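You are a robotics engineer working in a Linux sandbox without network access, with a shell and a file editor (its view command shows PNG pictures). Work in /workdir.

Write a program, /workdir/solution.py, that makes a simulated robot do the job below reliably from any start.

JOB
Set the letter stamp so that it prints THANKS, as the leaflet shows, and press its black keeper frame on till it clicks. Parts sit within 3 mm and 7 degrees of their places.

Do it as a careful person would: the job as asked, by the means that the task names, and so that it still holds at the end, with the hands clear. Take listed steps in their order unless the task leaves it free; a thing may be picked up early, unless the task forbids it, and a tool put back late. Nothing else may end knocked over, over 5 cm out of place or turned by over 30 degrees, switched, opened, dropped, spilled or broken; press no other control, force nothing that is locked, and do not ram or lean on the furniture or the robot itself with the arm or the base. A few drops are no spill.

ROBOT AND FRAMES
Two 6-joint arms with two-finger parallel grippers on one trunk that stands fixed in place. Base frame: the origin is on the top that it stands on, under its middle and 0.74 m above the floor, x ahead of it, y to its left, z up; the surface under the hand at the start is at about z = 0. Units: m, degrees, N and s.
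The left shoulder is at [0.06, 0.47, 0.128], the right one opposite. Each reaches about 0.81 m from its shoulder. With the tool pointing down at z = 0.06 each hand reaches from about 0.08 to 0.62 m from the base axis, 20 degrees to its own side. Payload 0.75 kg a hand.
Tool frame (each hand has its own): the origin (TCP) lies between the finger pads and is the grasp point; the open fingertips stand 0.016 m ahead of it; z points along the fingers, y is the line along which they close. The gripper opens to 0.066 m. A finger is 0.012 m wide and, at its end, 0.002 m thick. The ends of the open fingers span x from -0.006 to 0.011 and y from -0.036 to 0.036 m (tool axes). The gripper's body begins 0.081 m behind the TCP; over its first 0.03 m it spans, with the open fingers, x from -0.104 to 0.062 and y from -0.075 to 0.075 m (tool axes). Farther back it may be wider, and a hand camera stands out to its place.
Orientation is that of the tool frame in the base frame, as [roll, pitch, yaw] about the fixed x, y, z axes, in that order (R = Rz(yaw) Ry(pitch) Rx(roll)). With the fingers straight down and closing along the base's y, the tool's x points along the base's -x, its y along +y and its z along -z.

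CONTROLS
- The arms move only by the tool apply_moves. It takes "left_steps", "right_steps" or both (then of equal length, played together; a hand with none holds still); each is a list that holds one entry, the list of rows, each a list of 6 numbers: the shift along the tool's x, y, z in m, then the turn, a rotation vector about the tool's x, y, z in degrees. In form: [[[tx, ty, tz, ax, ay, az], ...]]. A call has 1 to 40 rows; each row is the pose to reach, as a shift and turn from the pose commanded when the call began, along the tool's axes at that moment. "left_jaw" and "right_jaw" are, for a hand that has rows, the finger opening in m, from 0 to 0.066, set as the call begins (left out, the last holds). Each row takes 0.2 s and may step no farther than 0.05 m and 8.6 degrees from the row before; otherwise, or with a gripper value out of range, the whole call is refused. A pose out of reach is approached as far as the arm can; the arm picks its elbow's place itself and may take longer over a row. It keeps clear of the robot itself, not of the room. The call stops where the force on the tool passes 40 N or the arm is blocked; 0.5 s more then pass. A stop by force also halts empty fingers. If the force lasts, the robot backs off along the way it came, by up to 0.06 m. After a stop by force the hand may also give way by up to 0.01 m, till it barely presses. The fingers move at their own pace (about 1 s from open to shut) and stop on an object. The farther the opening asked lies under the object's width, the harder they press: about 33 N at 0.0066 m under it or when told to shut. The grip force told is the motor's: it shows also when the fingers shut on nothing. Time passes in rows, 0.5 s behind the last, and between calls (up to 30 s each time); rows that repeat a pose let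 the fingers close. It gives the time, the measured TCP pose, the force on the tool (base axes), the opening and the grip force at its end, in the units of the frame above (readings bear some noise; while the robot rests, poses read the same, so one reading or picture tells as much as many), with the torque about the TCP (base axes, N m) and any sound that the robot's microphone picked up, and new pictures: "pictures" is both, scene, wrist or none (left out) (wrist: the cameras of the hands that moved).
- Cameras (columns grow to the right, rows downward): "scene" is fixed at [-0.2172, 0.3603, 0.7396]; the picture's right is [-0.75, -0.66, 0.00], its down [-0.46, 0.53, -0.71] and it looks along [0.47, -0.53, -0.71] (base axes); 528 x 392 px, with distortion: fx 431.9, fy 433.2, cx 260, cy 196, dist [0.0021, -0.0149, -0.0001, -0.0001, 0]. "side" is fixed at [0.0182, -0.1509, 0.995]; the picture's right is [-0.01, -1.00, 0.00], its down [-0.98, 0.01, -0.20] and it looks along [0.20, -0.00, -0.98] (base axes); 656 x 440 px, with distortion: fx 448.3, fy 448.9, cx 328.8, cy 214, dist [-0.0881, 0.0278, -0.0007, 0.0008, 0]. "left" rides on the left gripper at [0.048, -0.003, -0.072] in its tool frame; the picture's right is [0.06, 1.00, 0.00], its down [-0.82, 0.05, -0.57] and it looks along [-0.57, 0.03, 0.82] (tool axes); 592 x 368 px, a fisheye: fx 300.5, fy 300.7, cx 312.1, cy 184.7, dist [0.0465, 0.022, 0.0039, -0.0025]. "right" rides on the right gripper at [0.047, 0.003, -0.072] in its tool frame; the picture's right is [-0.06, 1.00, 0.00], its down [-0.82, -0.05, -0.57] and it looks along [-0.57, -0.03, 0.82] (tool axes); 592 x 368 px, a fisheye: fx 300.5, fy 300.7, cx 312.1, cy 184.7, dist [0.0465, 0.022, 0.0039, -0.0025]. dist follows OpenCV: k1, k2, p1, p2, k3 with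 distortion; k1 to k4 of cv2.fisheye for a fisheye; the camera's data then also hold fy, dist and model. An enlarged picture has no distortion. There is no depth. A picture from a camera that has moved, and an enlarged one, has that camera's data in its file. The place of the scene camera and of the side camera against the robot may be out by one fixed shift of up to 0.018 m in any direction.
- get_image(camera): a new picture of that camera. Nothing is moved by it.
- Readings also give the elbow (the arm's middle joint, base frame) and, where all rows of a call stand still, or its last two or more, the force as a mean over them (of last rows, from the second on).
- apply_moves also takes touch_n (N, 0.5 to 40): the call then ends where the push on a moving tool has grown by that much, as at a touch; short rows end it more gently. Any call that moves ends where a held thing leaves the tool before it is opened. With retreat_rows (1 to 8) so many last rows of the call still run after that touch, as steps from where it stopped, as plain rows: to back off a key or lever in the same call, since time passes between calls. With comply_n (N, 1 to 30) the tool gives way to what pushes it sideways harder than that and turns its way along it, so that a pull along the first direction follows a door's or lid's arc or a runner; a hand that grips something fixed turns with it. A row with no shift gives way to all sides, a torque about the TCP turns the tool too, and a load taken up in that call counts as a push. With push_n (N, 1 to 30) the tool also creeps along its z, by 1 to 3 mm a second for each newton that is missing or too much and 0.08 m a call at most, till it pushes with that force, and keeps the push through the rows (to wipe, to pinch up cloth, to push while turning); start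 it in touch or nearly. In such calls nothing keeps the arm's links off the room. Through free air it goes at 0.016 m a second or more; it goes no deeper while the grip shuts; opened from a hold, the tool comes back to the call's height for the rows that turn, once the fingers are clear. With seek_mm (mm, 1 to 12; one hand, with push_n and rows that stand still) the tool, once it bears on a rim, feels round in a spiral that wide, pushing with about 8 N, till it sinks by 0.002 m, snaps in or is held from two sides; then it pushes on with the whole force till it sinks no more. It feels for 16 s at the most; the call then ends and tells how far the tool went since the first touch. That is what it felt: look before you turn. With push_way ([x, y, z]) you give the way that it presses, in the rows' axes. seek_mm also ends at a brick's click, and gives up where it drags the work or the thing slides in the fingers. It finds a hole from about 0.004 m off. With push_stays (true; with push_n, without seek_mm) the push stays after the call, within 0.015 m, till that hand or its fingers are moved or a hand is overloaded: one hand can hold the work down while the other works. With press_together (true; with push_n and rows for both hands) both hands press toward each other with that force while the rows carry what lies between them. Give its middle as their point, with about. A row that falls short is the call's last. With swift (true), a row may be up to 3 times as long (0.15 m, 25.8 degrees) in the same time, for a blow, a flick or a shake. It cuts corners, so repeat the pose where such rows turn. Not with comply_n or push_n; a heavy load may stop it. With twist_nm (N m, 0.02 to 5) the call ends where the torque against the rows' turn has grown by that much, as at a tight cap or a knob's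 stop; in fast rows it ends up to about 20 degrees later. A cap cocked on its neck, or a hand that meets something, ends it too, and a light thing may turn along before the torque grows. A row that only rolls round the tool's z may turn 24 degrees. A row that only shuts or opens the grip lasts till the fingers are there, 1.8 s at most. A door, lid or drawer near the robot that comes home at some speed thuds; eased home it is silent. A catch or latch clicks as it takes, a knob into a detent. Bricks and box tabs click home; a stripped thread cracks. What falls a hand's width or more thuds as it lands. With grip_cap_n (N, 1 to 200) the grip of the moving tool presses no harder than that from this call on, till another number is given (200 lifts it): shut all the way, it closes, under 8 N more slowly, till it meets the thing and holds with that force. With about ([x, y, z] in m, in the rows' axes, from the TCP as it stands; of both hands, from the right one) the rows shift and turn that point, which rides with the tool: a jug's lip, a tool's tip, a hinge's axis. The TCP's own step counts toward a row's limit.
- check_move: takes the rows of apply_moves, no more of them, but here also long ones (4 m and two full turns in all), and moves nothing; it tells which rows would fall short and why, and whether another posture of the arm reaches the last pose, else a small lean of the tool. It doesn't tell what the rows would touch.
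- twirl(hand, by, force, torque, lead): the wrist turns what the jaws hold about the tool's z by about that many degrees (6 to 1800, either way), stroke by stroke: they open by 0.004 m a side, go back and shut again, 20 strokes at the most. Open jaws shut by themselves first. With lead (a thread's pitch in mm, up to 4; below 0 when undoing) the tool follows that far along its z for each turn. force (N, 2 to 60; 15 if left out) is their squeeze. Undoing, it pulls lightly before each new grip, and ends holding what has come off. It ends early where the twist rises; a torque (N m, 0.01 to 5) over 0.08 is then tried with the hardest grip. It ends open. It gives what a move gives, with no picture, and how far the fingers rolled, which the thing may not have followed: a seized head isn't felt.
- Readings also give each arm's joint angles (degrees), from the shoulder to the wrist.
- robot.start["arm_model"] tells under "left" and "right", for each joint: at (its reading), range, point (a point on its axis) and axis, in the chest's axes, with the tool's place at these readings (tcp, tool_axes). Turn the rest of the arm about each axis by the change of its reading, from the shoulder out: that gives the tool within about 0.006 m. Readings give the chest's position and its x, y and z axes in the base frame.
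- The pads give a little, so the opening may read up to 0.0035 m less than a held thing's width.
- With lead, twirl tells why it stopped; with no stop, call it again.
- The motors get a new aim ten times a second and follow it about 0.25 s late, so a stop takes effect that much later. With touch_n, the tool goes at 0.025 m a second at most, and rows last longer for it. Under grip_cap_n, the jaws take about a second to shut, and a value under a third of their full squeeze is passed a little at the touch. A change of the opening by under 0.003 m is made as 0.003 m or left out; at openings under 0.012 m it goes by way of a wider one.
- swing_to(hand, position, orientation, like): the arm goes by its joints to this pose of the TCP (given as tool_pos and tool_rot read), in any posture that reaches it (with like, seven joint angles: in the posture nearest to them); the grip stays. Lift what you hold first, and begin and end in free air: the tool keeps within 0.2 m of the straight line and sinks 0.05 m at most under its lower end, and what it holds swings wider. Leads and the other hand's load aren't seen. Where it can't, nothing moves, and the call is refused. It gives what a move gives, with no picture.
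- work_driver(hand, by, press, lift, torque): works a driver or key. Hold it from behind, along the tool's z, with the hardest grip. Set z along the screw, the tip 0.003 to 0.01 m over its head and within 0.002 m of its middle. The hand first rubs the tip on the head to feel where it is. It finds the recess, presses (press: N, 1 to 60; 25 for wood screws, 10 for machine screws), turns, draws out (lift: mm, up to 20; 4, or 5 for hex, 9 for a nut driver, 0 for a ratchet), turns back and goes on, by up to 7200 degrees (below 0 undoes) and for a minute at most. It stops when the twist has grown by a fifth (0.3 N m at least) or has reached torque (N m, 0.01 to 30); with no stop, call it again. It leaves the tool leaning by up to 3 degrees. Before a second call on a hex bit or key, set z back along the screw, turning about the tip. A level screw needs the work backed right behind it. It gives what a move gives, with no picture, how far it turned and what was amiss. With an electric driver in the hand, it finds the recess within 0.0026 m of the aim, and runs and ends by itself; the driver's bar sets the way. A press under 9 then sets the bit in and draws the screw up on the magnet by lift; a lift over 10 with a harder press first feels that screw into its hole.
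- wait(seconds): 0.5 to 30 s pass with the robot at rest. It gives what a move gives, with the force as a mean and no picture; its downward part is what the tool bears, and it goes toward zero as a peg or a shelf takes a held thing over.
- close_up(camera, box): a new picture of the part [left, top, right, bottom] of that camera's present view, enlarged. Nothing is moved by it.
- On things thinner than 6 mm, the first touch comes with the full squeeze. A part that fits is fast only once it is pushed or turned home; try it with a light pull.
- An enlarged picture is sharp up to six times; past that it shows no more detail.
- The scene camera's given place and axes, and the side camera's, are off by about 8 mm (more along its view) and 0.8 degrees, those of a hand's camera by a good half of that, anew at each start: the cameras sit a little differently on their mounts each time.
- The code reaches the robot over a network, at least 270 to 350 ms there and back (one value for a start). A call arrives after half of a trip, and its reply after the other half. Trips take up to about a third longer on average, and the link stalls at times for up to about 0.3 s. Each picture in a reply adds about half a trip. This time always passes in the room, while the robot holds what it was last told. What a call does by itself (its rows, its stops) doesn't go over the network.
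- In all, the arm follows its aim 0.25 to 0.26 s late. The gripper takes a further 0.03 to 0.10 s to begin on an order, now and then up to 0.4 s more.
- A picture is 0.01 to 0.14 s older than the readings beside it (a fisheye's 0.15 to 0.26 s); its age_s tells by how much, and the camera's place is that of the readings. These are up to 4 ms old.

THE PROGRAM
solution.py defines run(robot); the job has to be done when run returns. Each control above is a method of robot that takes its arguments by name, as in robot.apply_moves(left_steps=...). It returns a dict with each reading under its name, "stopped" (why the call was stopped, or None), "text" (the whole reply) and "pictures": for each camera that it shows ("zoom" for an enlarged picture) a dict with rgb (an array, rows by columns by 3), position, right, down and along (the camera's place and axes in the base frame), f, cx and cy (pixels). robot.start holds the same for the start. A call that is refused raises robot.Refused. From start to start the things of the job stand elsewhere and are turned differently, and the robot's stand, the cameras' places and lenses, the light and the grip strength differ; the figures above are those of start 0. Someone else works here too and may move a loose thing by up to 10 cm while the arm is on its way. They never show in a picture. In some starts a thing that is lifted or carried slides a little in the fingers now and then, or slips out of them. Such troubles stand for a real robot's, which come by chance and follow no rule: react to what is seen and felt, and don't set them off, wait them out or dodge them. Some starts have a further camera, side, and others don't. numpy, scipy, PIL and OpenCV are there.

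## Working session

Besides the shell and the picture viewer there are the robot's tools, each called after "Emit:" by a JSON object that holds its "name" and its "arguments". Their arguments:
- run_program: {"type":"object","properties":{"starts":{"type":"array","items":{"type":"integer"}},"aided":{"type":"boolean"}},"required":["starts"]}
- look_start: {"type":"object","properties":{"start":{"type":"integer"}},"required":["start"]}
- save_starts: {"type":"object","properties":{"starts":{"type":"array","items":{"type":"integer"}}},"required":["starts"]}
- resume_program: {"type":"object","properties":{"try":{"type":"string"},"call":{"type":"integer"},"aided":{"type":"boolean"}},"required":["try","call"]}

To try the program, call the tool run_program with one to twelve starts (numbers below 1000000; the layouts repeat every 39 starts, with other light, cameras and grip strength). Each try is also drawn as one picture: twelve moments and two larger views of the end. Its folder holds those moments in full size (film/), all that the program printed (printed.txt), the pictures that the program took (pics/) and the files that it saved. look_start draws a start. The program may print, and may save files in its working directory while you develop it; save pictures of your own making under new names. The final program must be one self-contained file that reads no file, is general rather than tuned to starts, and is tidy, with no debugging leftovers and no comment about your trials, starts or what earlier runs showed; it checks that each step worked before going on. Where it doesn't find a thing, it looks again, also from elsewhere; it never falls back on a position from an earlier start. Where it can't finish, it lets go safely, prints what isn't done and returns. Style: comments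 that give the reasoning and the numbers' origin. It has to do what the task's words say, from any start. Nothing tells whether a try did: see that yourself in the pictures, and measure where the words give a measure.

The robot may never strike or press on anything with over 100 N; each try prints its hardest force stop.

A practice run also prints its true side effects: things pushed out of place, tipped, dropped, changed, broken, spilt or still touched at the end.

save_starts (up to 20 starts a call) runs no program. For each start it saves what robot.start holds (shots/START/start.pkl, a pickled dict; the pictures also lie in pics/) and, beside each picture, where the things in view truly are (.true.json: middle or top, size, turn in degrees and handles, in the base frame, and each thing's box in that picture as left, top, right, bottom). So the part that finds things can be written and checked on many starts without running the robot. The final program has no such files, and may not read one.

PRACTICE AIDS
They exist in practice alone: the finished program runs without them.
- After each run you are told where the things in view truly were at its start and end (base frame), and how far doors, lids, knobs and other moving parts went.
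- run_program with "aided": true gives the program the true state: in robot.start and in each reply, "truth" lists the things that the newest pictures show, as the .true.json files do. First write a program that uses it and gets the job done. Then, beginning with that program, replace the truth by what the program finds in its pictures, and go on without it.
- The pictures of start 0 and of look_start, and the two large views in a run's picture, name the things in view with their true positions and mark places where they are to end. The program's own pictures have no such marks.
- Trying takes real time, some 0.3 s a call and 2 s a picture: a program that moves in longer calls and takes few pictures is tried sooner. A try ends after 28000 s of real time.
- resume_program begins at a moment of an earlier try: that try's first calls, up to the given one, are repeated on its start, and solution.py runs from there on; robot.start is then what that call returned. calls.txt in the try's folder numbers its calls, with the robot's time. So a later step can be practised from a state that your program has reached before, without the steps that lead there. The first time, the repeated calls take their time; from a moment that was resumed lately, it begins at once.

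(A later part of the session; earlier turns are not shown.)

```bash
cd /workdir; cat src/10_geom.py src/20_shapes.py
```

```text
"""Set the letter stamp so that it prints THANKS, and press its keeper on.

A stamp prints mirrored, so the leaflet has the word run from right to left as seen from above:
first T, H and A, then N, K and S, then the keeper frame over them. The spare E and Y stay where they are.

The pockets leave under a millimetre of play, while the hands lie millimetres and degrees off their
readings. So everything goes by the hand cameras:

1. Both hands survey the table. The blocks are known by their letters, the mount and the keeper
   by their edges, and whatever else stands there becomes a height map to keep clear of.
2. Each thing is looked at again just before it is gripped, and carried to the mount; by way of
   a stop on the table if the other arm, or another grip, has to take over.
3. Over the mount, the held thing and its seat are measured in one picture, so that the arm's errors
   cancel. It is lowered gently, let go, and looked at once more.
4. The keeper is pressed, harder each time, till it is heard to snap.

A thing that has been moved, has slid or has fallen is sought, stood up if need be, and taken anew.
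"""
from collections import namedtuple
from contextlib import suppress
from functools import lru_cache

import cv2
import numpy as np
from scipy.spatial import ConvexHull
from scipy.spatial.transform import Rotation

MM = 1e-3
DEG = np.pi / 180
HANDS = ("right", "left")


# ---------------------------------------------------------------- poses (4 x 4)

def pose(x=0.0, y=0.0, z=0.0, yaw=0.0, pitch=0.0, roll=0.0):
    """A shift, then Rz(yaw) Ry(pitch) Rx(roll); metres and radians."""
    cy, sy, cp, sp, cr, sr = np.cos(yaw), np.sin(yaw), np.cos(pitch), np.sin(pitch), np.cos(roll), np.sin(roll)
    return np.array([[cy * cp, cy * sp * sr - sy * cr, cy * sp * cr + sy * sr, x],
                     [sy * cp, sy * sp * sr + cy * cr, sy * sp * cr - cy * sr, y],
                     [-sp, cp * sr, cp * cr, z],
                     [0.0, 0.0, 0.0, 1.0]])


def inverse(T):
    out = np.eye(4)
    out[:3, :3] = T[:3, :3].T
    out[:3, 3] = -T[:3, :3].T @ T[:3, 3]
    return out


def apply(T, points):
    return np.asarray(points) @ T[:3, :3].T + T[:3, 3]


def from_twist(v):
    """The pose with shift v[:3] and rotation vector v[3:]."""
    T = np.eye(4)
    T[:3, :3] = cv2.Rodrigues(np.array(v[3:], float))[0]
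    T[:3, 3] = v[:3]
    return T


def to_twist(T):
    return np.r_[T[:3, 3], Rotation.from_matrix(T[:3, :3]).as_rotvec()]


def raised(T, dz):
    return pose(z=dz) @ T


def at_height(T, z):
    return raised(T, z - T[2, 3])


def yaw_of(T):
    return np.arctan2(T[1, 0], T[0, 0])


def lean_of(T):
    """Angle between the pose's z axis and the vertical, either way up."""
    return np.arccos(min(1.0, abs(T[2, 2])))


def norm(v):
    return np.linalg.norm(v, axis=-1)


DOWN = pose(pitch=np.pi)      # fingers down, the hand camera looking along +x


# ---------------------------------------------------------------- the arms

# Link lengths and ranges as robot.start["arm_model"] gives them. Joints are counted
# here in one sense for both arms: base, shoulder, elbow, forearm roll, wrist, hand roll.
SHOULDER = {"left": np.array([0.06, 0.47, 0.128]), "right": np.array([0.06, -0.47, 0.128])}
UPPER_ARM, ELBOW_OFFSET, FOREARM, HAND = 0.3, 0.0596, 0.3, 0.2
# The ranges less a margin for the friction lead. The elbow also stays clear of the
# stretched arm (11 degrees), where a millimetre of reach takes degrees of bend.
JOINT_MIN = np.array([-170, -100, 27, -80, 15, -171]) * DEG
JOINT_MAX = np.array([170, 66, 170, 80, 122, 171]) * DEG


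def tool_pose(hand, q):
    upper = pose(*SHOULDER[hand], q[0], q[1])
    fore = upper @ pose(ELBOW_OFFSET, 0, UPPER_ARM, 0, q[2])
    return fore @ pose(0, 0, FOREARM, q[3], q[4]) @ pose(0, 0, HAND, q[5])


def joints_for(hand, T, least_bend=0.0):
    """Elbow-up joints for a tool pose; the arm is stretched toward one out of reach."""
    wrist = T[:3, 3] - HAND * T[:3, 2] - SHOULDER[hand]
    link, kink = np.hypot(UPPER_ARM, ELBOW_OFFSET), np.arctan2(ELBOW_OFFSET, UPPER_ARM)
    bend = np.arccos(np.clip((wrist @ wrist - link ** 2 - FOREARM ** 2) / (2 * link * FOREARM), -1, np.cos(least_bend)))
    base = np.arctan2(wrist[1], wrist[0])
    shoulder = (np.arctan2(np.hypot(wrist[0], wrist[1]), wrist[2]) - kink
                - np.arctan2(FOREARM * np.sin(bend), link + FOREARM * np.cos(bend)))
    M = pose(yaw=base, pitch=shoulder + bend + kink)[:3, :3].T @ T[:3, :3]
    return np.array([base, shoulder, bend + kink, np.arctan2(M[1, 2], M[0, 2]),
                     np.arccos(np.clip(M[2, 2], -1, 1)), np.arctan2(M[2, 1], -M[2, 0])])


def path_between(hand, start, goal, step=0.025, turn=5 * DEG):
    """Tool poses from start to goal. The tool goes on an arc round the shoulder (a straight
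    line over short ways) and turns as the joints do, so the hand roll never passes its end."""
    q0, q1 = joints_for(hand, start), joints_for(hand, goal)
    ends = np.array([start[:3, 3], goal[:3, 3]]) - SHOULDER[hand]
    polar = np.c_[np.arctan2(ends[:, 1], ends[:, 0]), norm(ends[:, :2]), ends[:, 2]]
    change = polar[1] - polar[0]
    length = norm(change * [polar[:, 1].max(), 1, 1])
    dq = q1 - q0
    swing = abs(dq[0] - dq[5]) + abs(dq[3]) + abs(dq[1] + dq[2] + dq[4])
    count = int(np.ceil(max(length / step, swing / turn, abs(dq[5]) / (1.5 * turn), 1)))
    poses = []
    for share in np.arange(1, count + 1) / count:
        angle, radius, height = polar[0] + share * change
        T = tool_pose(hand, q0 + share * dq)
        T[:3, 3] = SHOULDER[hand] + [radius * np.cos(angle), radius * np.sin(angle), height]
        poses.append(T)
    return poses


# ---------------------------------------------------------------- shapes (given in millimetres)

FAR, NEAR = 1, -1


class Shape:
    """A thing in its own frame: points along its edges, and convex solids that hide what is behind."""

    def __init__(self):
        self.edges = np.zeros((0, 11))      # point, way along, way outward, contrast, side
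        self.solids = []                    # the planes of each
        self.corners = []                   # and its corners

    def line(self, start, end, outward, contrast=0, gap=3.0, side=0):
        """contrast is 1 where the thing is brighter than what lies outward, -1 if darker, 0 if either.
        Some edges show only on the side that is FAR from the camera or NEAR it."""
        start, way = np.array(start, float), np.subtract(end, start)
        count = max(2, int(round(norm(way) / gap)))
        points = (start + (np.arange(count)[:, None] + 0.5) / count * way) * MM
        rest = np.r_[way / norm(way), np.divide(outward, norm(outward)), contrast, side]
        self.edges = np.vstack([self.edges, np.c_[points, np.tile(rest, (count, 1))]])

    def rim(self, x, length, width, z, corner=0.5, hole=False, **kind):
        """A level rectangle round (x, 0), without its rounded corners."""
        a, b, out = length / 2, width / 2, -1 if hole else 1
        for s in (-1, 1):
            self.line((x - a + corner, s * b, z), (x + a - corner, s * b, z), (0, s * out, 0), **kind)
            self.line((x + s * a, corner - b, z), (x + s * a, b - corner, z), (s * out, 0, 0), **kind)

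    def solid(self, corners):
        corners = np.array(corners) * MM
        planes = np.unique(ConvexHull(corners).equations.round(7), axis=0)
        self.solids.append(planes + [0, 0, 0, 0.05 * MM])      # a hair smaller, so its own edges show
        self.corners.append(corners)

    def box(self, x, y, length, width, bottom, top):
        self.solid([(x + a * length / 2, y + b * width / 2, z) for a in (-1, 1) for b in (-1, 1) for z in (bottom, top)])


# All sizes were measured in enlarged pictures. A block's letter has its top toward +y.
PLATE_TOP, BLOCK_TOP = 28.4 * MM, 30 * MM
MOUNT_TOP, POCKET_DEPTH = 25 * MM, 9 * MM
KEEPER_REST = 12 * MM         # the top of the cradle that it lies on at first
POCKETS = np.array([55, 33, 11, -11, -33, -55])

# The letters as seen from above, that is mirrored: strokes 2.4 mm wide within 10.8 x 14 mm.
STROKES = {
    "T": [[(-5, 5.8), (5, 5.8)], [(0, 6), (0, -7)]],
    "H": [[(-4, 7), (-4, -7)], [(4, 7), (4, -7)], [(-4, 0), (4, 0)]],
    "A": [[(-4.2, -7), (0, 7), (4.2, -7)], [(-2.8, -2.8), (2.8, -2.8)]],
    "N": [[(-4.1, 7), (-4.1, -7), (4.1, 7), (4.1, -7)]],
    "K": [[(4, 7), (4, -7)], [(3, -0.5), (-4.2, 7)], [(1, 1.3), (-4.1, -7)]],
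    "S": [[(-3.3, 4), (-1.9, 5.3), (0.2, 5.8), (2.4, 5.2), (3.9, 3), (3.2, 1.2), (1.7, 0.3), (-1.7, -0.3),
           (-3.2, -1.2), (-3.9, -3), (-2.4, -5.2), (-0.2, -5.8), (1.9, -5.3), (3.3, -4)]],
    "E": [[(-4.5, 5.8), (4, 5.8), (4, -5.8), (-4.5, -5.8)], [(4, 0), (-3, 0)]],
    "Y": [[(-4.1, 7), (0, -0.5), (4.1, 7)], [(0, 0), (0, -7)]],
}
WORD = "THANKS"               # in the leaflet's order; the first goes into the first of POCKETS
SAME_UPSIDE_DOWN = "HNS"


def ink(letter, stroke=2.4):
    """A letter drawn at ten pixels a millimetre round the middle of a square of 25 mm."""
    image = np.zeros((250, 250), np.uint8)
    lines = [np.rint(np.array(corners) * 10 + 125).astype(np.int32) for corners in STROKES[letter]]
    cv2.polylines(image, lines, False, 1, round(stroke * 10))
    return np.pad(image[55:196, 71:180], ((55, 54), (71, 70)))


def add_face(shape, letter, x=0.0, z=0.0):
    """The white plate of a block that stands at (x, 0, z), and the dark letter raised on it."""
    shape.rim(x, 14, 18, z + 28.2, gap=1.5)
    shape.box(x, 0, 15, 19, z, z + 27.6)
    shape.box(x, 0, 14, 18, z + 27.6, z + 28.2)
    for contour in cv2.findContours(ink(letter), cv2.RETR_LIST, cv2.CHAIN_APPROX_NONE)[0]:
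        corners = cv2.approxPolyDP(contour, 2, True)[:, 0] / 10 - (12.5 - x, 12.5)
        for start, end in zip(corners, np.roll(corners, -1, 0)):
            if norm(end - start) > 2.6:
                outward = (start[1] - end[1], end[0] - start[0], 0)
                for height, side in ((30, FAR), (28.4, NEAR)):
                    shape.line((*start, z + height), (*end, z + height), outward, contrast=-1, gap=2, side=side)


def block_shape(letter, close=False):
    """A block on its flange. The creases between its faces of one colour show only from close by."""
    shape = Shape()
    add_face(shape, letter)
    if close:
        shape.rim(0, 15, 19, 9, gap=2, corner=1.5, side=NEAR)
        shape.rim(0, 18, 22, 9, gap=2, side=NEAR)
    shape.rim(0, 18, 22, 9, gap=2, side=FAR)
    shape.rim(0, 18, 22, 2.6, gap=2)
    for a in (-1, 1):
        for b in (-1, 1):
            shape.line((9 * a, 11 * b, 3), (9 * a, 11 * b, 8.6), (a, b, 0), gap=2)
    shape.box(0, 0, 18, 22, 2.6, 9)
    return shape


def fallen_shape():
    """A block that may be seen from any side and whose letter is yet to be read: flange, body and face."""
    shape = Shape()
    for length, width, bottom, top in ((18, 22, 2.6, 9), (15, 19, 9, 27.6)):
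        shape.box(0, 0, length, width, bottom - 1.3 * (top == 9), top)
        for z in (bottom, top)[top > 9:]:
            shape.rim(0, length, width, z, gap=2)
        for a in (-0.5, 0.5):
            for b in (-0.5, 0.5):
                shape.line((length * a, width * b, bottom + 0.5), (length * a, width * b, top - 0.5), (a, b, 0), gap=2)
    shape.box(0, 0, 14, 18, 27.6, 28.4)
    return shape


@lru_cache(maxsize=None)
def mount_shape(letters=""):
    """The mount with some letters set. Their faces are all that shows of it through the keeper's windows."""
    shape = Shape()
    for letter in letters:
        add_face(shape, letter, POCKETS[WORD.index(letter)], (MOUNT_TOP - POCKET_DEPTH) / MM)
    shape.rim(0, 166, 42, 25, contrast=1, corner=6, gap=4)
    shape.rim(0, 166, 42, 0, corner=6, gap=8)
    for x in POCKETS:
        shape.rim(x, 18.6, 22.6, 25, contrast=1, hole=True)
    shape.box(0, 0, 166, 42, 0, 25)
    return shape


def keeper_shape():
    shape = Shape()
    for z in (0, 6):
        shape.rim(0, 166, 42, z, corner=6, gap=5, side=FAR * (z > 0))
        for x in POCKETS:
            shape.rim(x, 17, 21, z, hole=True, gap=4, side=FAR * (z > 0))
    for s in (-1, 1):
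        shape.box(0, s * 15.75, 166, 10.5, 0, 6)
        shape.box(s * 73.25, 0, 19.5, 42, 0, 6)
    for x in POCKETS[1:] + 11:
        shape.box(x, 0, 5, 42, 0, 6)
    return shape


SHAPES = {"mount": mount_shape(), "keeper": keeper_shape(), **{letter: block_shape(letter) for letter in STROKES}}
HELD = {**SHAPES, **{letter: block_shape(letter, close=True) for letter in WORD}}
FALLEN = fallen_shape()


PAD = np.array([4.5, 0, 11]) * MM                          # the middle of what the fingers touch, in the tool's frame
PADS = PAD + np.array([[0, -15, 0], [0, 15, 0]]) * MM      # and of each pad, opened for a block


@lru_cache(maxsize=None)
def fingers_shape(opening):
    """Both fingers in the tool's frame at an opening in millimetres, as the hand cameras show them."""
    shape = Shape()
    for s in (-1, 1):
        def at(x, y, z):
            return np.array([x, s * (opening / 2 + y), z])
        back, front = at(9.4, 2.2, 15.5), at(-0.3, 0, 15.5)
        shape.line(back, at(16.9, 17.5, -21), (1, 0.5 * s, 0.5), contrast=-1)
        shape.line(front, at(-19.8, 5.4, -39), (-1, -s, 0), contrast=-1, gap=4)
        shape.line(at(6.5, 0, 15.5), at(0.7, 0, 15.5), (0, -s, 0.5), contrast=-1, gap=1)
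        shape.solid([at(x, y, 15.4) for x in (-0.2, 9.3) for y in (0.1, 2.1)]
                    + [at(x, y, -60) for x, y in ((-27, 7.6), (-27, 33), (24, 7.6), (24, 33))])
        shape.solid([at(x, y, z) for x, z in ((0, -30), (15, -31), (24, -41), (36, -70), (-27, -70)) for y in (5, 35)])
    return shape


def camera_in_tool(hand):
    """A hand camera's nominal pose in its tool's frame."""
    s = 1 if hand == "right" else -1
    along = np.array([-0.574, -0.0345 * s, 0.818])
    down = np.cross(along, [-0.06 * s, 0.998, 0])
    axes = np.array([np.cross(down, along), down, along])
    T = pose(47.5 * MM, 2.5 * s * MM, -71.5 * MM)
    T[:3, :3] = (axes / norm(axes)[:, None]).T
    return T


CAMERA = {hand: camera_in_tool(hand) for hand in HANDS}
```

```bash
cd /workdir; cat src/30_sight.py src/40_belief.py
```

```text
# ---------------------------------------------------------------- fitting a shape to a picture

class View:
    """A picture of a hand camera. Plain pictures are fisheye and enlarged ones pinhole;
    both have the camera's own axes: x right, y down, z along."""

    def __init__(self, hand, picture, joints, width, held=()):
        self.hand, self.lens, self.joints, self.width, self.held = hand, picture, joints, width, list(held)
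        self.rgb = picture["rgb"].astype(np.float32)
        self.smooth = cv2.GaussianBlur(self.rgb, (0, 0), 0.8)

    def project(self, points):
        lens, depth = self.lens, np.maximum(points[..., 2], 1e-4)
        scale = 1 / depth
        if lens.get("model") == "fisheye":
            off = np.maximum(norm(points[..., :2]), 1e-9)
            angle = np.arctan2(off, depth)
            scale = angle * np.polyval(np.r_[lens["dist"][::-1], 1], angle ** 2) / off
        return points[..., :2] * scale[..., None] * [lens["f"], lens.get("fy", lens["f"])] + [lens["cx"], lens["cy"]]

    def contains(self, pixels, margin=1):
        return ((pixels > margin) & (pixels < np.array(self.rgb.shape[1::-1]) - 1 - margin)).all(-1)

    def sample(self, image, pixels):
        return cv2.remap(image, pixels.astype(np.float32), None, cv2.INTER_LINEAR, borderMode=cv2.BORDER_REPLICATE)


def hidden(points, scene):
    """Which points (camera frame) lie behind a solid of the scene, a list of (shape, pose)."""
    out = np.zeros(len(points), bool)
    for shape, T in scene:
        eye = inverse(T)[:3, 3]
        rays = points @ T[:3, :3]
        for planes in shape.solids:
            rate = planes[:, :3] @ rays.T
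            share = -(planes[:, :3] @ eye + planes[:, 3])[:, None] / np.where(rate == 0, 1e-12, rate)
            enters = np.where(rate < 0, share, 0).max(0)
            leaves = np.where(rate < 0, 1, share).min(0)
            out |= enters < np.minimum(leaves, 1)
    return out


class Outline:
    """The edges of a shape that show in a view when it has the pose T in the camera's frame."""

    def __init__(self, view, shape, T, scene):
        points, along, outward = (shape.edges[:, k:k + 3] for k in (0, 3, 6))
        here = apply(T, points)
        pixels = view.project(here)
        shown = view.contains(pixels, 4) & ~hidden(here, [(shape, T)])
        shown &= shape.edges[:, 10] * ((inverse(T)[:3, 3] - points) * outward).sum(1) <= 0
        for way in (-1, 1):      # an edge right beside another thing's outline would be mistaken for it
            shown &= ~hidden(apply(T, points + way * 0.8 * MM * (outward + along)), scene)
        points, along, outward, here = points[shown], along[shown], outward[shown], here[shown]
        self.view, self.pixels, self.contrast = view, pixels[shown], shape.edges[shown, 9]
        # How a point's picture moves as the point moves along the shape's axes.
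        flow = np.stack([view.project(here + 1e-5 * axis) - self.pixels for axis in T[:3, :3].T], -1) / 1e-5
        self.along = np.einsum("nij,nj->ni", flow, along)
        self.along /= norm(self.along)[:, None] + 1e-9
        self.across = self.along[:, ::-1] * [1, -1]
        gain = np.einsum("ni,nij->nj", self.across, flow)
        side = np.where((gain * outward).sum(1) < 0, -1, 1)[:, None]
        self.across, gain = self.across * side, gain * side
        self.slope = np.c_[gain, np.cross(points, gain)]      # pixels outward for a twist of the shape
        self.scale = view.lens["f"] / norm(T[:3, 3])          # pixels a metre

    def strengths(self, reach):
        """Colour change a pixel across each edge, every half pixel from -reach to reach."""
        steps = np.arange(-2 * reach - 1, 2 * reach + 2)[None, :, None] / 2
        line = self.pixels[:, None] + steps * self.across[:, None]
        colours = np.mean([self.view.sample(self.view.smooth, line + k * self.along[:, None]) for k in (-2, 0, 2)], 0)
        change = colours[:, 2:] - colours[:, :-2]
        return norm(change) * (self.contrast[:, None] * change.sum(2) <= 0)

    def offsets(self, reach):
        """How far outward the picture's edge lies from each predicted one; nan where there is none."""
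        strength = self.strengths(reach)
        steps = np.arange(-2 * reach, 2 * reach + 1) / 2
        peak = np.zeros_like(strength)
        peak[:, 1:-1] = (strength[:, 1:-1] >= np.maximum(strength[:, :-2], strength[:, 2:])) * strength[:, 1:-1]
        best = np.clip((np.sqrt(peak) * np.exp(-0.5 * (steps / reach) ** 2)).argmax(1), 1, len(steps) - 2)
        rows = np.arange(len(best))
        before, top, after = (strength[rows, best + k] for k in (-1, 0, 1))
        found = peak[rows, best] > FAINTEST_EDGE
        return np.where(found, steps[best] + 0.25 * (before - after) / np.minimum(before - 2 * top + after, -1e-6), np.nan)


FAINTEST_EDGE = 2.5      # grey levels a pixel; the grain reaches about 2 after smoothing


def best_guess(outline, spread):
    """The likeliest twist, given its covariance spread and how strong the edges are that it lays the outline on.
    The best of many draws are each refined by ever closer draws round them."""
    root = np.linalg.cholesky(spread + 1e-12 * np.eye(6))
    draws, slope = np.random.default_rng(0).standard_normal((5000, 6)), outline.slope @ root
    reach = int(np.clip(3.5 * norm(slope).max(), 3, 90))
    strength = np.sqrt(np.minimum(outline.strengths(reach), 30))

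    def merit(tried, blur):
        table = cv2.GaussianBlur(strength, (0, 0), sigmaX=blur + 0.5, sigmaY=0.01)
        columns = np.clip(np.rint(2 * (tried @ slope.T + reach)).astype(int), 0, 4 * reach)
        return table[np.arange(len(table)), columns].sum(-1) / 3 - (tried ** 2).sum(-1) / 2

    best = 1.3 * draws[np.argsort(-merit(1.3 * draws, reach / 8))[:12]]
    for size, blur in ((0.4, reach / 16), (0.2, reach / 32), (0.08, 0), (0.03, 0)):
        tried = best[:, None] + size * draws[:300]
        best = tried[np.arange(len(best)), merit(tried, blur).argmax(1)]
    return root @ best[merit(best, 0).argmax()]


# share: how many of the edges agree; surprise: the chi-square of the pose against what was expected
Fit = namedtuple("Fit", "pose information pull surprise share")
NO_FIT = Fit(None, None, None, np.inf, 0.0)
TOO_SURPRISING = 40      # for 6 degrees of freedom


def align(view, shape, expected, spread, scene):
    """Lay a shape's edges on the picture's. Its pose in the camera's frame is expected with the covariance spread."""
    outline = Outline(view, shape, expected, scene)
    if len(outline.pixels) < 12:
        return NO_FIT
    T = expected @ from_twist(best_guess(outline, spread))
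    prior = np.linalg.inv(spread + 1e-12 * np.eye(6))
    for millimetres in (1.2, 0.7, 0.4):
        outline = Outline(view, shape, T, scene)
        if len(outline.pixels) < 12:
            return NO_FIT
        offsets = outline.offsets(int(np.ceil(1.5 + millimetres * MM * outline.scale)))
        found = np.isfinite(offsets)
        slope, offsets = outline.slope[found], offsets[found]
        noise = np.hypot(0.4, 0.15 * MM * outline.scale)
        away, step = to_twist(inverse(expected) @ T), np.zeros(6)
        for lenience in (3, 2, 1, 1):
            # Neighbouring points share their errors, so each counts for a third.
            weights = 1 / (3 * noise ** 2 + 3 * ((offsets - slope @ step) / lenience) ** 2)
            information = slope.T @ (slope * weights[:, None])
            step = np.linalg.solve(information + prior, slope.T @ (weights * offsets) - prior @ away)
        T = T @ from_twist(step)
    away = to_twist(inverse(expected) @ T)
    surprise, share = away @ prior @ away, (abs(offsets - slope @ step) < 2 * noise).sum() / len(found)
    return Fit(T, information, prior @ away, surprise, share) if surprise < TOO_SURPRISING else NO_FIT


def spread_of(shift, height, tilt, turn):
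    """Covariance of a twist from its standard deviations, in millimetres and degrees."""
    return np.diag(np.array([shift * MM, shift * MM, height * MM, tilt * DEG, tilt * DEG, turn * DEG]) ** 2)


# ---------------------------------------------------------------- what the robot believes

class Belief:
    """A Kalman filter over each arm's joint errors, each hand camera's seat and each thing's pose.

    The hands truly lie degrees off their readings. Every sighting of a thing that stands level on
    the table tells how far, so the filter calibrates the arms while it tracks the things."""

    JOINT_ERROR = np.array([1, 1, 1, 3, 3, 3]) * DEG      # before any sighting; mostly in the wrist
    DRIFT = 0.12 * DEG                                    # its change over a radian of travel
    CAMERA_ERROR = spread_of(3, 5, 0.35, 0.35)
    # How a thing slides between the pads, in the tool's axes: along them, and about the line that joins them.
    SLIDE = np.diag(np.array([4 * MM, 0.4 * MM, 4 * MM, 0.8 * DEG, 8 * DEG, 0.8 * DEG]) ** 2)

    def __init__(self):
        self.slots, self.things, self.joints, self.widths = {}, {}, {}, {}
        self.state, self.spread = np.zeros(0), np.zeros((0, 0))
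        self.fallen = set()      # the blocks that must be stood up on the table before their letters can be read
        self.start_over()

    def start_over(self):
        """Forget all things and all certainty, but keep the arms' errors as the best guess."""
        self.things, errors = {}, self.state.copy()
        for hand in HANDS:
            self.restart(hand, np.diag(self.JOINT_ERROR ** 2))
            self.restart(hand + " camera", self.CAMERA_ERROR)
        self.state[:len(errors)] = errors

    def restart(self, name, spread):
        if name not in self.slots:
            self.slots[name] = slice(len(self.state), len(self.state) + 6)
            self.state, self.spread = np.pad(self.state, (0, 6)), np.pad(self.spread, (0, 6))
        slot = self.slots[name]
        self.state[slot], self.spread[slot], self.spread[:, slot] = 0, 0, 0
        self.spread[slot, slot] = spread

    def loosen(self, name, spread):
        self.spread[self.slots[name], self.slots[name]] += spread

    def place(self, name, T, spread, carrier=None):
        """Put a thing at the pose T (base frame), from now on riding with a hand or another thing."""
        self.things[name] = (carrier, inverse(self.pose(carrier)) @ T)
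        self.restart(name, spread)

    def carrier(self, name):
        return self.things[name][0] if name in self.things else None

    def moved(self, hand, joints, width):
        travel = abs(joints - self.joints.get(hand, joints)).sum()
        self.joints[hand], self.widths[hand] = joints, width
        known = np.diag(self.spread)[self.slots[hand]] < self.JOINT_ERROR ** 2
        self.loosen(hand, np.diag(known * (self.DRIFT ** 2 * travel + (0.02 * DEG) ** 2)))

    def joint_errors(self, hand):
        return self.state[self.slots[hand]]

    def pose(self, name, view=None, state=None):
        """The pose in the base frame of a hand's tool, a camera or a thing; now, or as in a view."""
        if name is None:
            return np.eye(4)
        own = (self.state if state is None else state)[self.slots[name]]
        if name in HANDS:
            return tool_pose(name, (view.joints if view and view.hand == name else self.joints[name]) + own)
        hand = name.split()[0]
        carrier, seat = self.things.get(name) or (hand, CAMERA[hand])
        return self.pose(carrier, view, state) @ seat @ from_twist(own)

    def camera(self, view, state=None):
        return self.pose(view.hand + " camera", view, state)

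    def seen_from(self, view, name, state=None):
        return inverse(self.camera(view, state)) @ self.pose(name, view, state)

    def miss(self, view, name, seen, state):
        """The twist from a pose in a view to where a state has the thing, and its change with the state."""
        def twist(state):
            return to_twist(inverse(seen) @ self.seen_from(view, name, state))
        involved, link = {view.hand, view.hand + " camera"}, name
        while link is not None:
            involved.add(link)
            link = self.carrier(link)
        miss, slopes = twist(state), np.zeros((6, len(state)))
        for link in involved:
            for k in range(len(state))[self.slots[link]]:
                nudged = state.copy()
                nudged[k] += 1e-6
                slopes[:, k] = (twist(nudged) - miss) / 1e-6
        return miss, slopes

    def shape(self, name, view):
        if name == "mount":
            return mount_shape("".join(letter for letter in WORD if self.carrier(letter) == name))
        if name in HANDS:
            return fingers_shape(round(view.width / MM, 1))
        if name in self.fallen:
            return FALLEN
        return HELD[name] if self.carrier(name) in HANDS else SHAPES[name]

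    def scene(self, view, name):
        """The fingers and the things near the named one, which may hide parts of it."""
        here = self.pose(name, view)[:3, 3]
        near = [n for n in self.things if norm(self.pose(n, view)[:3, 3] - here) < 0.15]
        others = [n for n in near if n != name and not (name == "mount" and n in WORD and self.carrier(n) == name)]
        fingers = [(self.shape(view.hand, view), self.seen_from(view, view.hand))]
        return [] if name in HANDS else fingers + [(SHAPES[n], self.seen_from(view, n)) for n in others]

    def fit(self, view, name, slack=0):
        """Fit a thing (or, by a hand's name, its fingers) in a view; slack adds to the covariance of its pose."""
        expected = self.seen_from(view, name)
        slopes = self.miss(view, name, expected, self.state)[1]
        return align(view, self.shape(name, view), expected, slopes @ self.spread @ slopes.T + slack, self.scene(view, name))

    def bearing(self, view, name, seen):
        """What a letter spotted from afar (camera's frame) tells: the ray to its face and, roughly, its turn."""
        face = np.array([0, 0, BLOCK_TOP - MM])
        ray = face - inverse(seen)[:3, 3]
        sideways = np.linalg.svd(ray[None])[2][1:] / (0.5 * MM + 0.002 * norm(ray))
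        rows = np.vstack([np.c_[sideways, np.cross(face, sideways)], np.eye(6)[5] / (5 * DEG)])
        miss, slopes = self.miss(view, name, seen, self.state)
        prior = np.linalg.inv(slopes @ self.spread @ slopes.T + 1e-12 * np.eye(6))
        left = np.linalg.solve(prior + rows.T @ rows, prior @ miss)
        return Fit(seen, rows.T @ rows, np.zeros(6), miss @ prior @ (miss - left), 1.0)

    def absorb(self, view, name, fit):
        state, unit = self.state, np.eye(len(self.state))
        for _ in range(3):      # relinearised, as the first corrections are several degrees
            miss, slopes = self.miss(view, name, fit.pose, state)
            miss = miss - slopes @ (state - self.state)
            spread = np.linalg.solve(unit + self.spread @ slopes.T @ fit.information @ slopes, self.spread)
            state = self.state + spread @ slopes.T @ (fit.pull - fit.information @ miss)
        self.state, self.spread = state, (spread + spread.T) / 2

    def observe(self, view, name, least=0.6):
        """Fit a thing in a view and, if at least that share of its edges agrees, believe it."""
        fit = self.fit(view, name)
        if fit.share >= least:
            self.absorb(view, name, fit)
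        return fit.share >= least

    def observe_held(self, view, name):
        """The same for a held thing, which may have slid. An edge is easily laid on its
        neighbour, so the thing is sought within ever wider bounds and the best fit is taken."""
        pads = inverse(self.pose(name)) @ self.pose(view.hand) @ pose(*PAD)
        turn = pads[:3, :3]
        to_thing = np.block([[turn, np.cross(pads[:3, 3], turn.T).T], [0 * turn, turn]])
        sliding = to_thing @ self.SLIDE @ to_thing.T
        self.loosen(name, spread_of(0.3, 0.3, 0.7, 0.3))
        expected, fit = self.seen_from(view, name), self.fit(view, name)
        tries = [(self.fit(view, name, slack), slack) for slack in np.geomspace(0.2, 1.6, 14)[:, None, None] ** 2 * sliding]

        def merit(fit):      # a wide search always finds a few more edges, so each millimetre of slide has its price
            return fit.share and fit.share - 0.01 * norm(fit.pose[:3, 3] - expected[:3, 3]) / MM

        wide, slack = max(tries, key=lambda tried: merit(tried[0]))
        debug("hold", "%.2f %.0f > %.2f" % (fit.share, fit.surprise, wide.share), quiet=fit.share > .7 and wide.share < fit.share + .1)
        lead = 0.1 if name == "keeper" else 0.02      # the keeper's windows fill with the letters' edges
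        if merit(wide) > merit(fit) + lead:
            self.loosen(name, slack)
            fit = wide
        if fit.share >= 0.55:
            self.absorb(view, name, fit)
        return fit.share >= 0.55
```

```bash
cd /workdir; cat src/50_search.py src/60_room.py
```

```text
# ---------------------------------------------------------------- searching pictures from above

class Plan:
    """A level grid in the base frame; rows run along y and columns along x."""

    def __init__(self, low, high, cell):
        self.low, self.cell = np.array(low, float), cell
        self.grid = np.stack(np.meshgrid(*(np.arange(a, b, cell) for a, b in zip(low, high))), -1)

    def index(self, places):
        cells = np.rint((np.asarray(places)[..., :2] - self.low) / self.cell).astype(int)
        return np.clip(cells[..., 1], 0, self.grid.shape[0] - 1), np.clip(cells[..., 0], 0, self.grid.shape[1] - 1)

    def look(self, belief, view, z):
        """A view laid on the plane at height z, and how steeply (a cosine, 0 if unseen) it sees each cell."""
        camera = belief.camera(view)
        points = apply(inverse(camera), np.dstack([self.grid, np.full(self.grid.shape[:2], z)]))
        pixels = view.project(points)
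        steepness = (camera[2, 3] - z) / norm(points) * view.contains(pixels) * (points[..., 2] > 0.01)
        return view.sample(view.smooth, pixels), steepness * (view.sample(hand_cover(belief, view), pixels) < 0.01)

    def mosaic(self, belief, views, z, feature):
        """feature(image, seen) of the view that sees each cell most steeply, and which cells are seen at all."""
        best, out = np.full(self.grid.shape[:2], 0.5), None
        for view in views:
            image, steepness = self.look(belief, view, z)
            values, steepness = feature(image, steepness > 0.5), cv2.erode(steepness, np.ones((3, 3)))
            out = np.zeros_like(values) if out is None else out
            out[steepness > best] = values[steepness > best]
            best = np.maximum(best, steepness)
        return out, best > 0.5


def hand_cover(belief, view):
    """The part of a picture that the fingers and what they hold cover."""
    cover = np.zeros(view.rgb.shape[:2], np.float32)
    for name in [view.hand] + view.held:
        T = belief.seen_from(view, name)
        for corners in belief.shape(name, view).corners:
            # The lens bends straight edges, so each solid is drawn from a mesh of small triangles.
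            for triangle in ConvexHull(corners).simplices:
                pixels = view.project(apply(T, MESH @ corners[triangle]))
                cv2.fillPoly(cover, [np.rint(np.clip(pixels, -3000, 3000)).astype(np.int32)], 1)
    return cv2.dilate(cover, np.ones((7, 7)))


MESH = np.vstack([np.linspace(a, b, 8) for a, b in zip(np.eye(3), np.roll(np.eye(3), -1, 0))])


def peaks(score, apart, least, most):
    """Rows and columns of a map's highest local peaks."""
    found = np.argwhere((score >= cv2.dilate(score, np.ones((apart, apart)))) & (score > least))
    return found[np.argsort(-score[tuple(found.T)])[:most]]


def letter_bank():
    """Every letter's face at every 5 degrees and a pixel a millimetre, ready for normalised correlation."""
    faces, masks, labels = [], [], []
    for letter in STROKES:
        face, mask = np.full((250, 250), 0.3, np.float32), np.zeros((250, 250), np.float32)
        face[35:215, 55:195], mask[25:225, 45:205] = 1, 1
        face = cv2.GaussianBlur(face - 0.8 * ink(letter, 2.8), (0, 0), 11)      # as bold and blurred as from afar
        for degrees in range(0, 360, 5):
            turn = cv2.getRotationMatrix2D((124.5, 124.5), -degrees, 1)
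            small, inside = (cv2.resize(cv2.warpAffine(image, turn, (250, 250)), (25, 25), interpolation=cv2.INTER_AREA).ravel()
                             for image in (face, mask))
            inside = inside > 0.5
            small = (small - small[inside].mean()) * inside
            faces.append(small / norm(small))
            masks.append(inside)
            labels.append((letter, degrees * DEG))
    return np.array(faces), np.array(masks[:72], np.float32), labels


FACES, FACE_MASKS, FACE_LABELS = letter_bank()


def likenesses(patches):
    """Correlation of flattened patches with each of FACES."""
    variance = patches ** 2 @ FACE_MASKS.T - (patches @ FACE_MASKS.T) ** 2 / FACE_MASKS.sum(1)
    return patches @ FACES.T / np.tile(np.sqrt(np.maximum(variance, 1)), len(STROKES))


def shows_letter(view, T, letter):
    """Whether the block fitted at T (camera's frame) bears that letter, the right way up."""
    face = np.dstack([*np.mgrid[-12:13, -12:13][::-1] * MM, np.full((25, 25), (PLATE_TOP + BLOCK_TOP) / 2)])
    likeness = likenesses(view.sample(view.smooth, view.project(apply(T, face))).min(2).reshape(1, -1))[0]
    return likeness[FACE_LABELS.index((letter, 0))] > max(likeness.max() - 0.06, 0.4)


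def find_letters(belief, view):
    """The upright blocks in a view, as (likeness, letter, pose in the camera's frame), best first."""
    camera = belief.camera(view)
    height = camera[2, 3] - PLATE_TOP
    plan = Plan(camera[:2, 3] - 1.2 * height, camera[:2, 3] + 1.2 * height, MM)
    image, steepness = plan.look(belief, view, (PLATE_TOP + BLOCK_TOP) / 2)
    white = image.min(2)
    usable = cv2.erode((steepness > 0.62).astype(np.uint8), np.ones((17, 17)), borderValue=0)
    usable[:16], usable[-16:], usable[:, :16], usable[:, -16:] = 0, 0, 0, 0
    plates = cv2.morphologyEx(white, cv2.MORPH_CLOSE, np.ones((5, 5)))
    blobs = (cv2.GaussianBlur(plates, (0, 0), 5) - cv2.GaussianBlur(plates, (0, 0), 12)) * usable
    found = []
    for row, column in peaks(blobs, 15, 3, 40):
        patches = np.lib.stride_tricks.sliding_window_view(white[row - 16:row + 17, column - 16:column + 17], (25, 25))
        likeness = likenesses(patches.reshape(81, -1))
        shift, face = np.unravel_index(likeness.argmax(), likeness.shape)
        letter, yaw = FACE_LABELS[face]
        place = plan.grid[row + shift // 9 - 4, column + shift % 9 - 4]
        found.append((likeness.max(), letter, inverse(camera) @ pose(*place, 0, yaw)))
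    return sorted((f for f in found if f[0] > MAYBE), key=lambda f: -f[0])


# Likenesses: faces seen steeply reach 0.85 and more. From aslant they fall to 0.7, where one letter
# may pass for another (up to 0.8) and so may the leaflet's drawings (up to 0.75).
MAYBE, LIKELY, SURE = 0.72, 0.8, 0.85


TABLE = Plan((-0.02, -0.5), (0.64, 0.5), 2 * MM)


def shades(image, seen):
    """The logarithms of the colours, counted from the table's, which fills most of a view."""
    shade = np.log(image + 5)
    return shade - np.median(shade[seen], 0)


def unlike_table(shade):
    """Whether a colour differs from the table's apart from its brightness. The table's
    own stay under 0.08 in this measure, shadows included; grey things show 0.17 and more."""
    return norm(shade - shade.mean(-1, keepdims=True)) > 0.12


def is_maple(shade):
    """Maple is both brighter and redder than the keeper: 1.5 to 2.5 in this measure against -0.5 to 1, glare included."""
    return np.median(3 * shade[..., 0] - 2 * shade[..., 2]) > 1.25


def edge_ways(image, _):
    """The way across each cell's edge as cosine and sine of twice its angle, so that it is the same
    whichever side is brighter. Its length goes from 0 on the plain table to 1 on any clear edge."""
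    shade = np.log(image + 12)
    dx, dy = (cv2.Sobel(shade, -1, *order) / 8 for order in ((1, 0), (0, 1)))
    return np.dstack([(dx ** 2 - dy ** 2).sum(2), (2 * dx * dy).sum(2)]) / ((dx ** 2 + dy ** 2).sum(2)[..., None] + 0.06 ** 2)


def find_bar(belief, views, name):
    """The pose of the mount or the keeper, or None. The keeper may lie on its cradle, the table, the mount or the letters."""
    bottoms = [0] if name == "mount" else [KEEPER_REST, 0, MOUNT_TOP, MOUNT_TOP - POCKET_DEPTH + BLOCK_TOP]
    found = [bar for bottom in bottoms for bar in bars_at(belief, views, name, bottom)]
    return max(found, key=lambda bar: bar[0])[1] if found else None


def bars_at(belief, views, name, bottom):
    """Scores and poses of bars with six openings and bare table round them, unlike their drawings
    in the leaflet. Only the mount is maple."""
    edges = SHAPES[name].edges[SHAPES[name].edges[:, 2] > SHAPES[name].edges[:, 2].max() - 0.1 * MM]
    ways, shade = (TABLE.mosaic(belief, views, bottom + edges[0, 2], feature)[0] for feature in (edge_ways, shades))
    ways = cv2.split(cv2.GaussianBlur(ways, (0, 0), 0.7))
    yaws, scores = np.arange(0, 180, 3) * DEG, []
    for yaw in yaws:
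        groups = []      # the rails' edges and the rungs' edges must both be there
        for group, across in ((abs(edges[:, 3]) > 0.5, yaw + np.pi / 2), (abs(edges[:, 3]) < 0.5, yaw)):
            cells = np.rint(apply(pose(yaw=yaw), edges[group, :3]) / TABLE.cell).astype(int) + 45
            kernel = np.zeros((91, 91), np.float32)
            np.add.at(kernel, (cells[:, 1], cells[:, 0]), 1 / group.sum())
            field = ways[0] * float(np.cos(2 * across)) + ways[1] * float(np.sin(2 * across))
            groups.append(np.maximum(cv2.filter2D(field, -1, kernel, borderType=cv2.BORDER_CONSTANT), 0))
        scores.append(np.sqrt(groups[0] * groups[1]))
    score, which = np.max(scores, 0), np.argmax(scores, 0)
    for cell in map(tuple, peaks(score, 31, 0.3, 8)):
        T = pose(*TABLE.grid[cell], bottom, yaws[which[cell]])
        rails, beside = (shade[TABLE.index(apply(T, [[(x * MM, s * y * MM, 0) for x in range(-70, 71, 5)] for s in (-1, 1)]))]
                         for y in (16, 42))
        if unlike_table(beside).mean() < 0.7 and (is_maple(rails) if name == "mount" else not any(map(is_maple, rails))):
            yield score[cell], T


# ---------------------------------------------------------------- what is in the way

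LEAFLET_RISE, LEAFLET_TOP = 2.0, 0.27      # it leans back by 27 degrees
TALL_CLUTTER, LOW_CLUTTER = 0.145, 0.032   # the chalkboard's height; and a block's, which is more than a ball's
TRUNK_RADIUS = 0.032                       # a pole 0.021 m in radius, and a margin


def survey_clutter(belief, views):
    """How high the things that are not part of the job stand over each cell of the table."""
    shade, seen = TABLE.mosaic(belief, views, 0, shades)
    covered = seen & unlike_table(shade) & (grown(heights_of(belief, belief.things), 0.016) == 0)
    covered = cv2.morphologyEx(covered.astype(np.uint8), cv2.MORPH_OPEN, np.ones((5, 5)))
    heights = np.zeros(covered.shape, np.float32)
    # Nothing can be set down on the keeper's cradle or on the robot's flat feet.
    heights[heights_of(belief, ["keeper"]) > 0] = 0.003
    for middle, radius in (((0, 0), 0.06), (SHOULDER["left"][:2], 0.13), (SHOULDER["right"][:2], 0.13)):
        away = norm(TABLE.grid - middle)
        heights[away < radius - 0.015], covered[away < radius + 0.01] = 0.02, 0
    count, labels = cv2.connectedComponents(covered)
    for label in range(1, count):
        part = labels == label
        places = TABLE.grid[part]
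        if np.ptp(places[:, 1]) > 0.3:
            rows = np.flatnonzero(part.any(1))
            front = TABLE.grid[rows, part[rows].argmax(1)].astype(np.float32)
            dx, dy, x, y = cv2.fitLine(front, cv2.DIST_WELSCH, 0.003, 1e-4, 1e-3).ravel()
            behind = (TABLE.grid - (x, y)) @ np.array([dy, -dx]) * np.sign(dy)
            beside = (TABLE.grid - (x, y)) @ np.array([dx, dy])
            part = (beside > beside[part].min()) & (beside < beside[part].max())
            heights = np.maximum(heights, np.clip(behind * LEAFLET_RISE, 0, LEAFLET_TOP) * part)
        else:
            heights[part] = TALL_CLUTTER if len(places) * TABLE.cell ** 2 > 0.045 ** 2 else LOW_CLUTTER
    return grown(heights.astype(np.float32), 0.008)


def carved(clutter, belief, view):
    """The clutter, cut down from above for as long as a view shows bare table through its top."""
    shade = np.log(view.smooth + 5) - np.log(table_colour(belief, view, clutter) + 5)
    bare = (hand_cover(belief, view) == 0) & ~unlike_table(shade)
    bare, clutter = cv2.erode(bare.astype(np.float32), np.ones((5, 5))), clutter.copy()
    for z in np.arange(LEAFLET_TOP, -0.005, -0.01):
        points = apply(inverse(belief.camera(view)), np.dstack([TABLE.grid, np.full(clutter.shape, z)]))
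        pixels = view.project(points)
        free = (view.sample(bare, pixels) > 0.99) & view.contains(pixels) & (points[..., 2] > 0.03)
        clutter[free & (clutter > z) & (clutter < z + 0.011)] = max(z, 0)
    return clutter


def grown(heights, margin):
    size = 2 * int(round(margin / TABLE.cell)) + 1
    return cv2.dilate(heights, cv2.getStructuringElement(cv2.MORPH_ELLIPSE, (size, size)))


def heights_of(belief, names):
    heights = np.zeros(TABLE.grid.shape[:2], np.float32)
    solids = [apply(belief.pose(name), corners) for name in names for corners in SHAPES[name].corners]
    for corners in sorted(solids, key=lambda c: c[:, 2].max()):
        outline = cv2.convexHull(np.rint((corners[:, :2] - TABLE.low) / TABLE.cell * 8).astype(np.int32))
        cv2.fillConvexPoly(heights, outline, float(corners[:, 2].max()), shift=3)
    return heights


@lru_cache(maxsize=None)
def hand_points(opening):
    """Points over the fingers at an opening, the gripper's body and the wrist, in the tool's frame."""
    points = []
    for back in (0, 6, 12, 18, 26, 36, 50, 70):
        for x in np.linspace(-0.3 - 0.36 * back, 9.5 + 0.2 * back, 4):
            points += [(x, s * (opening / MM / 2 + y), 15.5 - back) for s in (-1, 1) for y in (0.1 * back, 2.2 + 0.42 * back)]
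    # The body is a cross: the fingers' rail along y and a bracket along -x, on a hub that bears the camera.
    points += [(x, y, z) for x in (-17, 0, 17) for y in np.linspace(-75, 75, 11) for z in (-81, -111)]
    points += [(x, y, z) for x in np.linspace(-104, 62, 12) for y in (-20, 0, 20) for z in (-81, -111)]
    points += [(62 * np.cos(a), 62 * np.sin(a), z) for a in np.arange(24) * 15 * DEG for z in (-81, -111, -150, -200)]
    points += [(x, y, -65) for x in (35, 65) for y in (-22, 0, 22)]      # the camera
    return np.array(points) * MM


class Obstacles:
    """The clutter and all but some of the job's things, to judge tool poses against."""

    def __init__(self, belief, clutter, without=()):
        self.belief = belief
        standing = [name for name in belief.things if name not in without and belief.carrier(name) not in (*without, *HANDS)]
        self.heights = np.maximum(clutter, heights_of(belief, standing))
        self.near, self.wide = grown(self.heights, 0.002), grown(self.heights, 0.008)

    def gap(self, points, heights):
        return (points[:, 2] - heights[TABLE.index(points)]).min()

    def margins(self, hand, T, points):
        """The room left to each joint's end, the trunk and the wall; 1 or more is comfortable, below 0 impossible."""
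        q = joints_for(hand, T) - self.belief.joint_errors(hand)
        joints = np.minimum(q - JOINT_MIN, JOINT_MAX - q) / (np.array([10, 10, 30, 20, 15, 10]) * DEG)
        # Reaching close in, the upper arm leans back. It would meet the wall beside the robot at 0.29.
        lean_back = np.sin(q[1]) * np.sin(q[0]) * np.sign(SHOULDER[hand][1])
        return np.r_[joints, (norm(points[:, :2]).min() - TRUNK_RADIUS) / 0.03, (0.25 - lean_back) / 0.1]

    def strain(self, hand, T, opening):
        """How awkward a pose near the table is, with the way down to it; infinite if it can't be taken."""
        points, hover = apply(T, hand_points(opening)), at_height(T, max(T[2, 3], TRAVEL_HEIGHT))
        margins = self.margins(hand, T, points)
        if margins.min() < 0 or self.gap(points, self.near) < 0.5 * MM or lean_of(T) > MOST_LEAN:
            return np.inf
        margins = np.minimum(margins, self.margins(hand, hover, points))
        if margins.min() < 0:
            return np.inf
        # A nearly stretched arm is soft and lands millimetres off, so the elbow counts most.
        cramp = np.maximum(1 - margins, 0) ** 2 @ [1, 1, 8, 1, 1, 1, 1, 1]
        return cramp + (self.gap(points, self.wide) < 0.5 * MM) + (lean_of(T) / (25 * DEG)) ** 2

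    def route(self, hand, start, goal, carried):
        """Corners of the lowest clear way between two tool poses, or None. carried: points riding with the tool."""
        middle = joints_for(hand, start) / 2 + joints_for(hand, goal) / 2
        side = np.sign(SHOULDER[hand][1])
        detour = pose(0.27, 0.15 * side, 0, -side * 57 * DEG - middle[5]) @ DOWN      # free of wall, trunk and leaflet
        lowest = max(TRAVEL_HEIGHT, min(start[2, 3], goal[2, 3]))
        for z in lowest + np.array([0, 0.04, 0.08, 0.13]):
            for via in ([], [detour]):
                corners = [at_height(T, max(z, T[2, 3])) for T in (start, *via, goal)]
                way = [T for a, b in zip(corners, corners[1:]) for T in path_between(hand, a, b)]
                if all(self.passable(hand, T, carried) for T in way[:-1]):
                    return corners + [goal]
        return None

    def passable(self, hand, T, carried):
        points = apply(T, carried)
        margins = np.delete(self.margins(hand, T, points), 2)      # an arm at full stretch just passes farther in
        return margins.min() > -0.15 and self.gap(points, self.wide) > 0


MOST_LEAN = 57 * DEG      # of the tool: its camera then still clears the table by a centimetre
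TRAVEL_HEIGHT = 0.09      # of the TCP: whatever hangs from it then clears the set stamp by 14 mm
```

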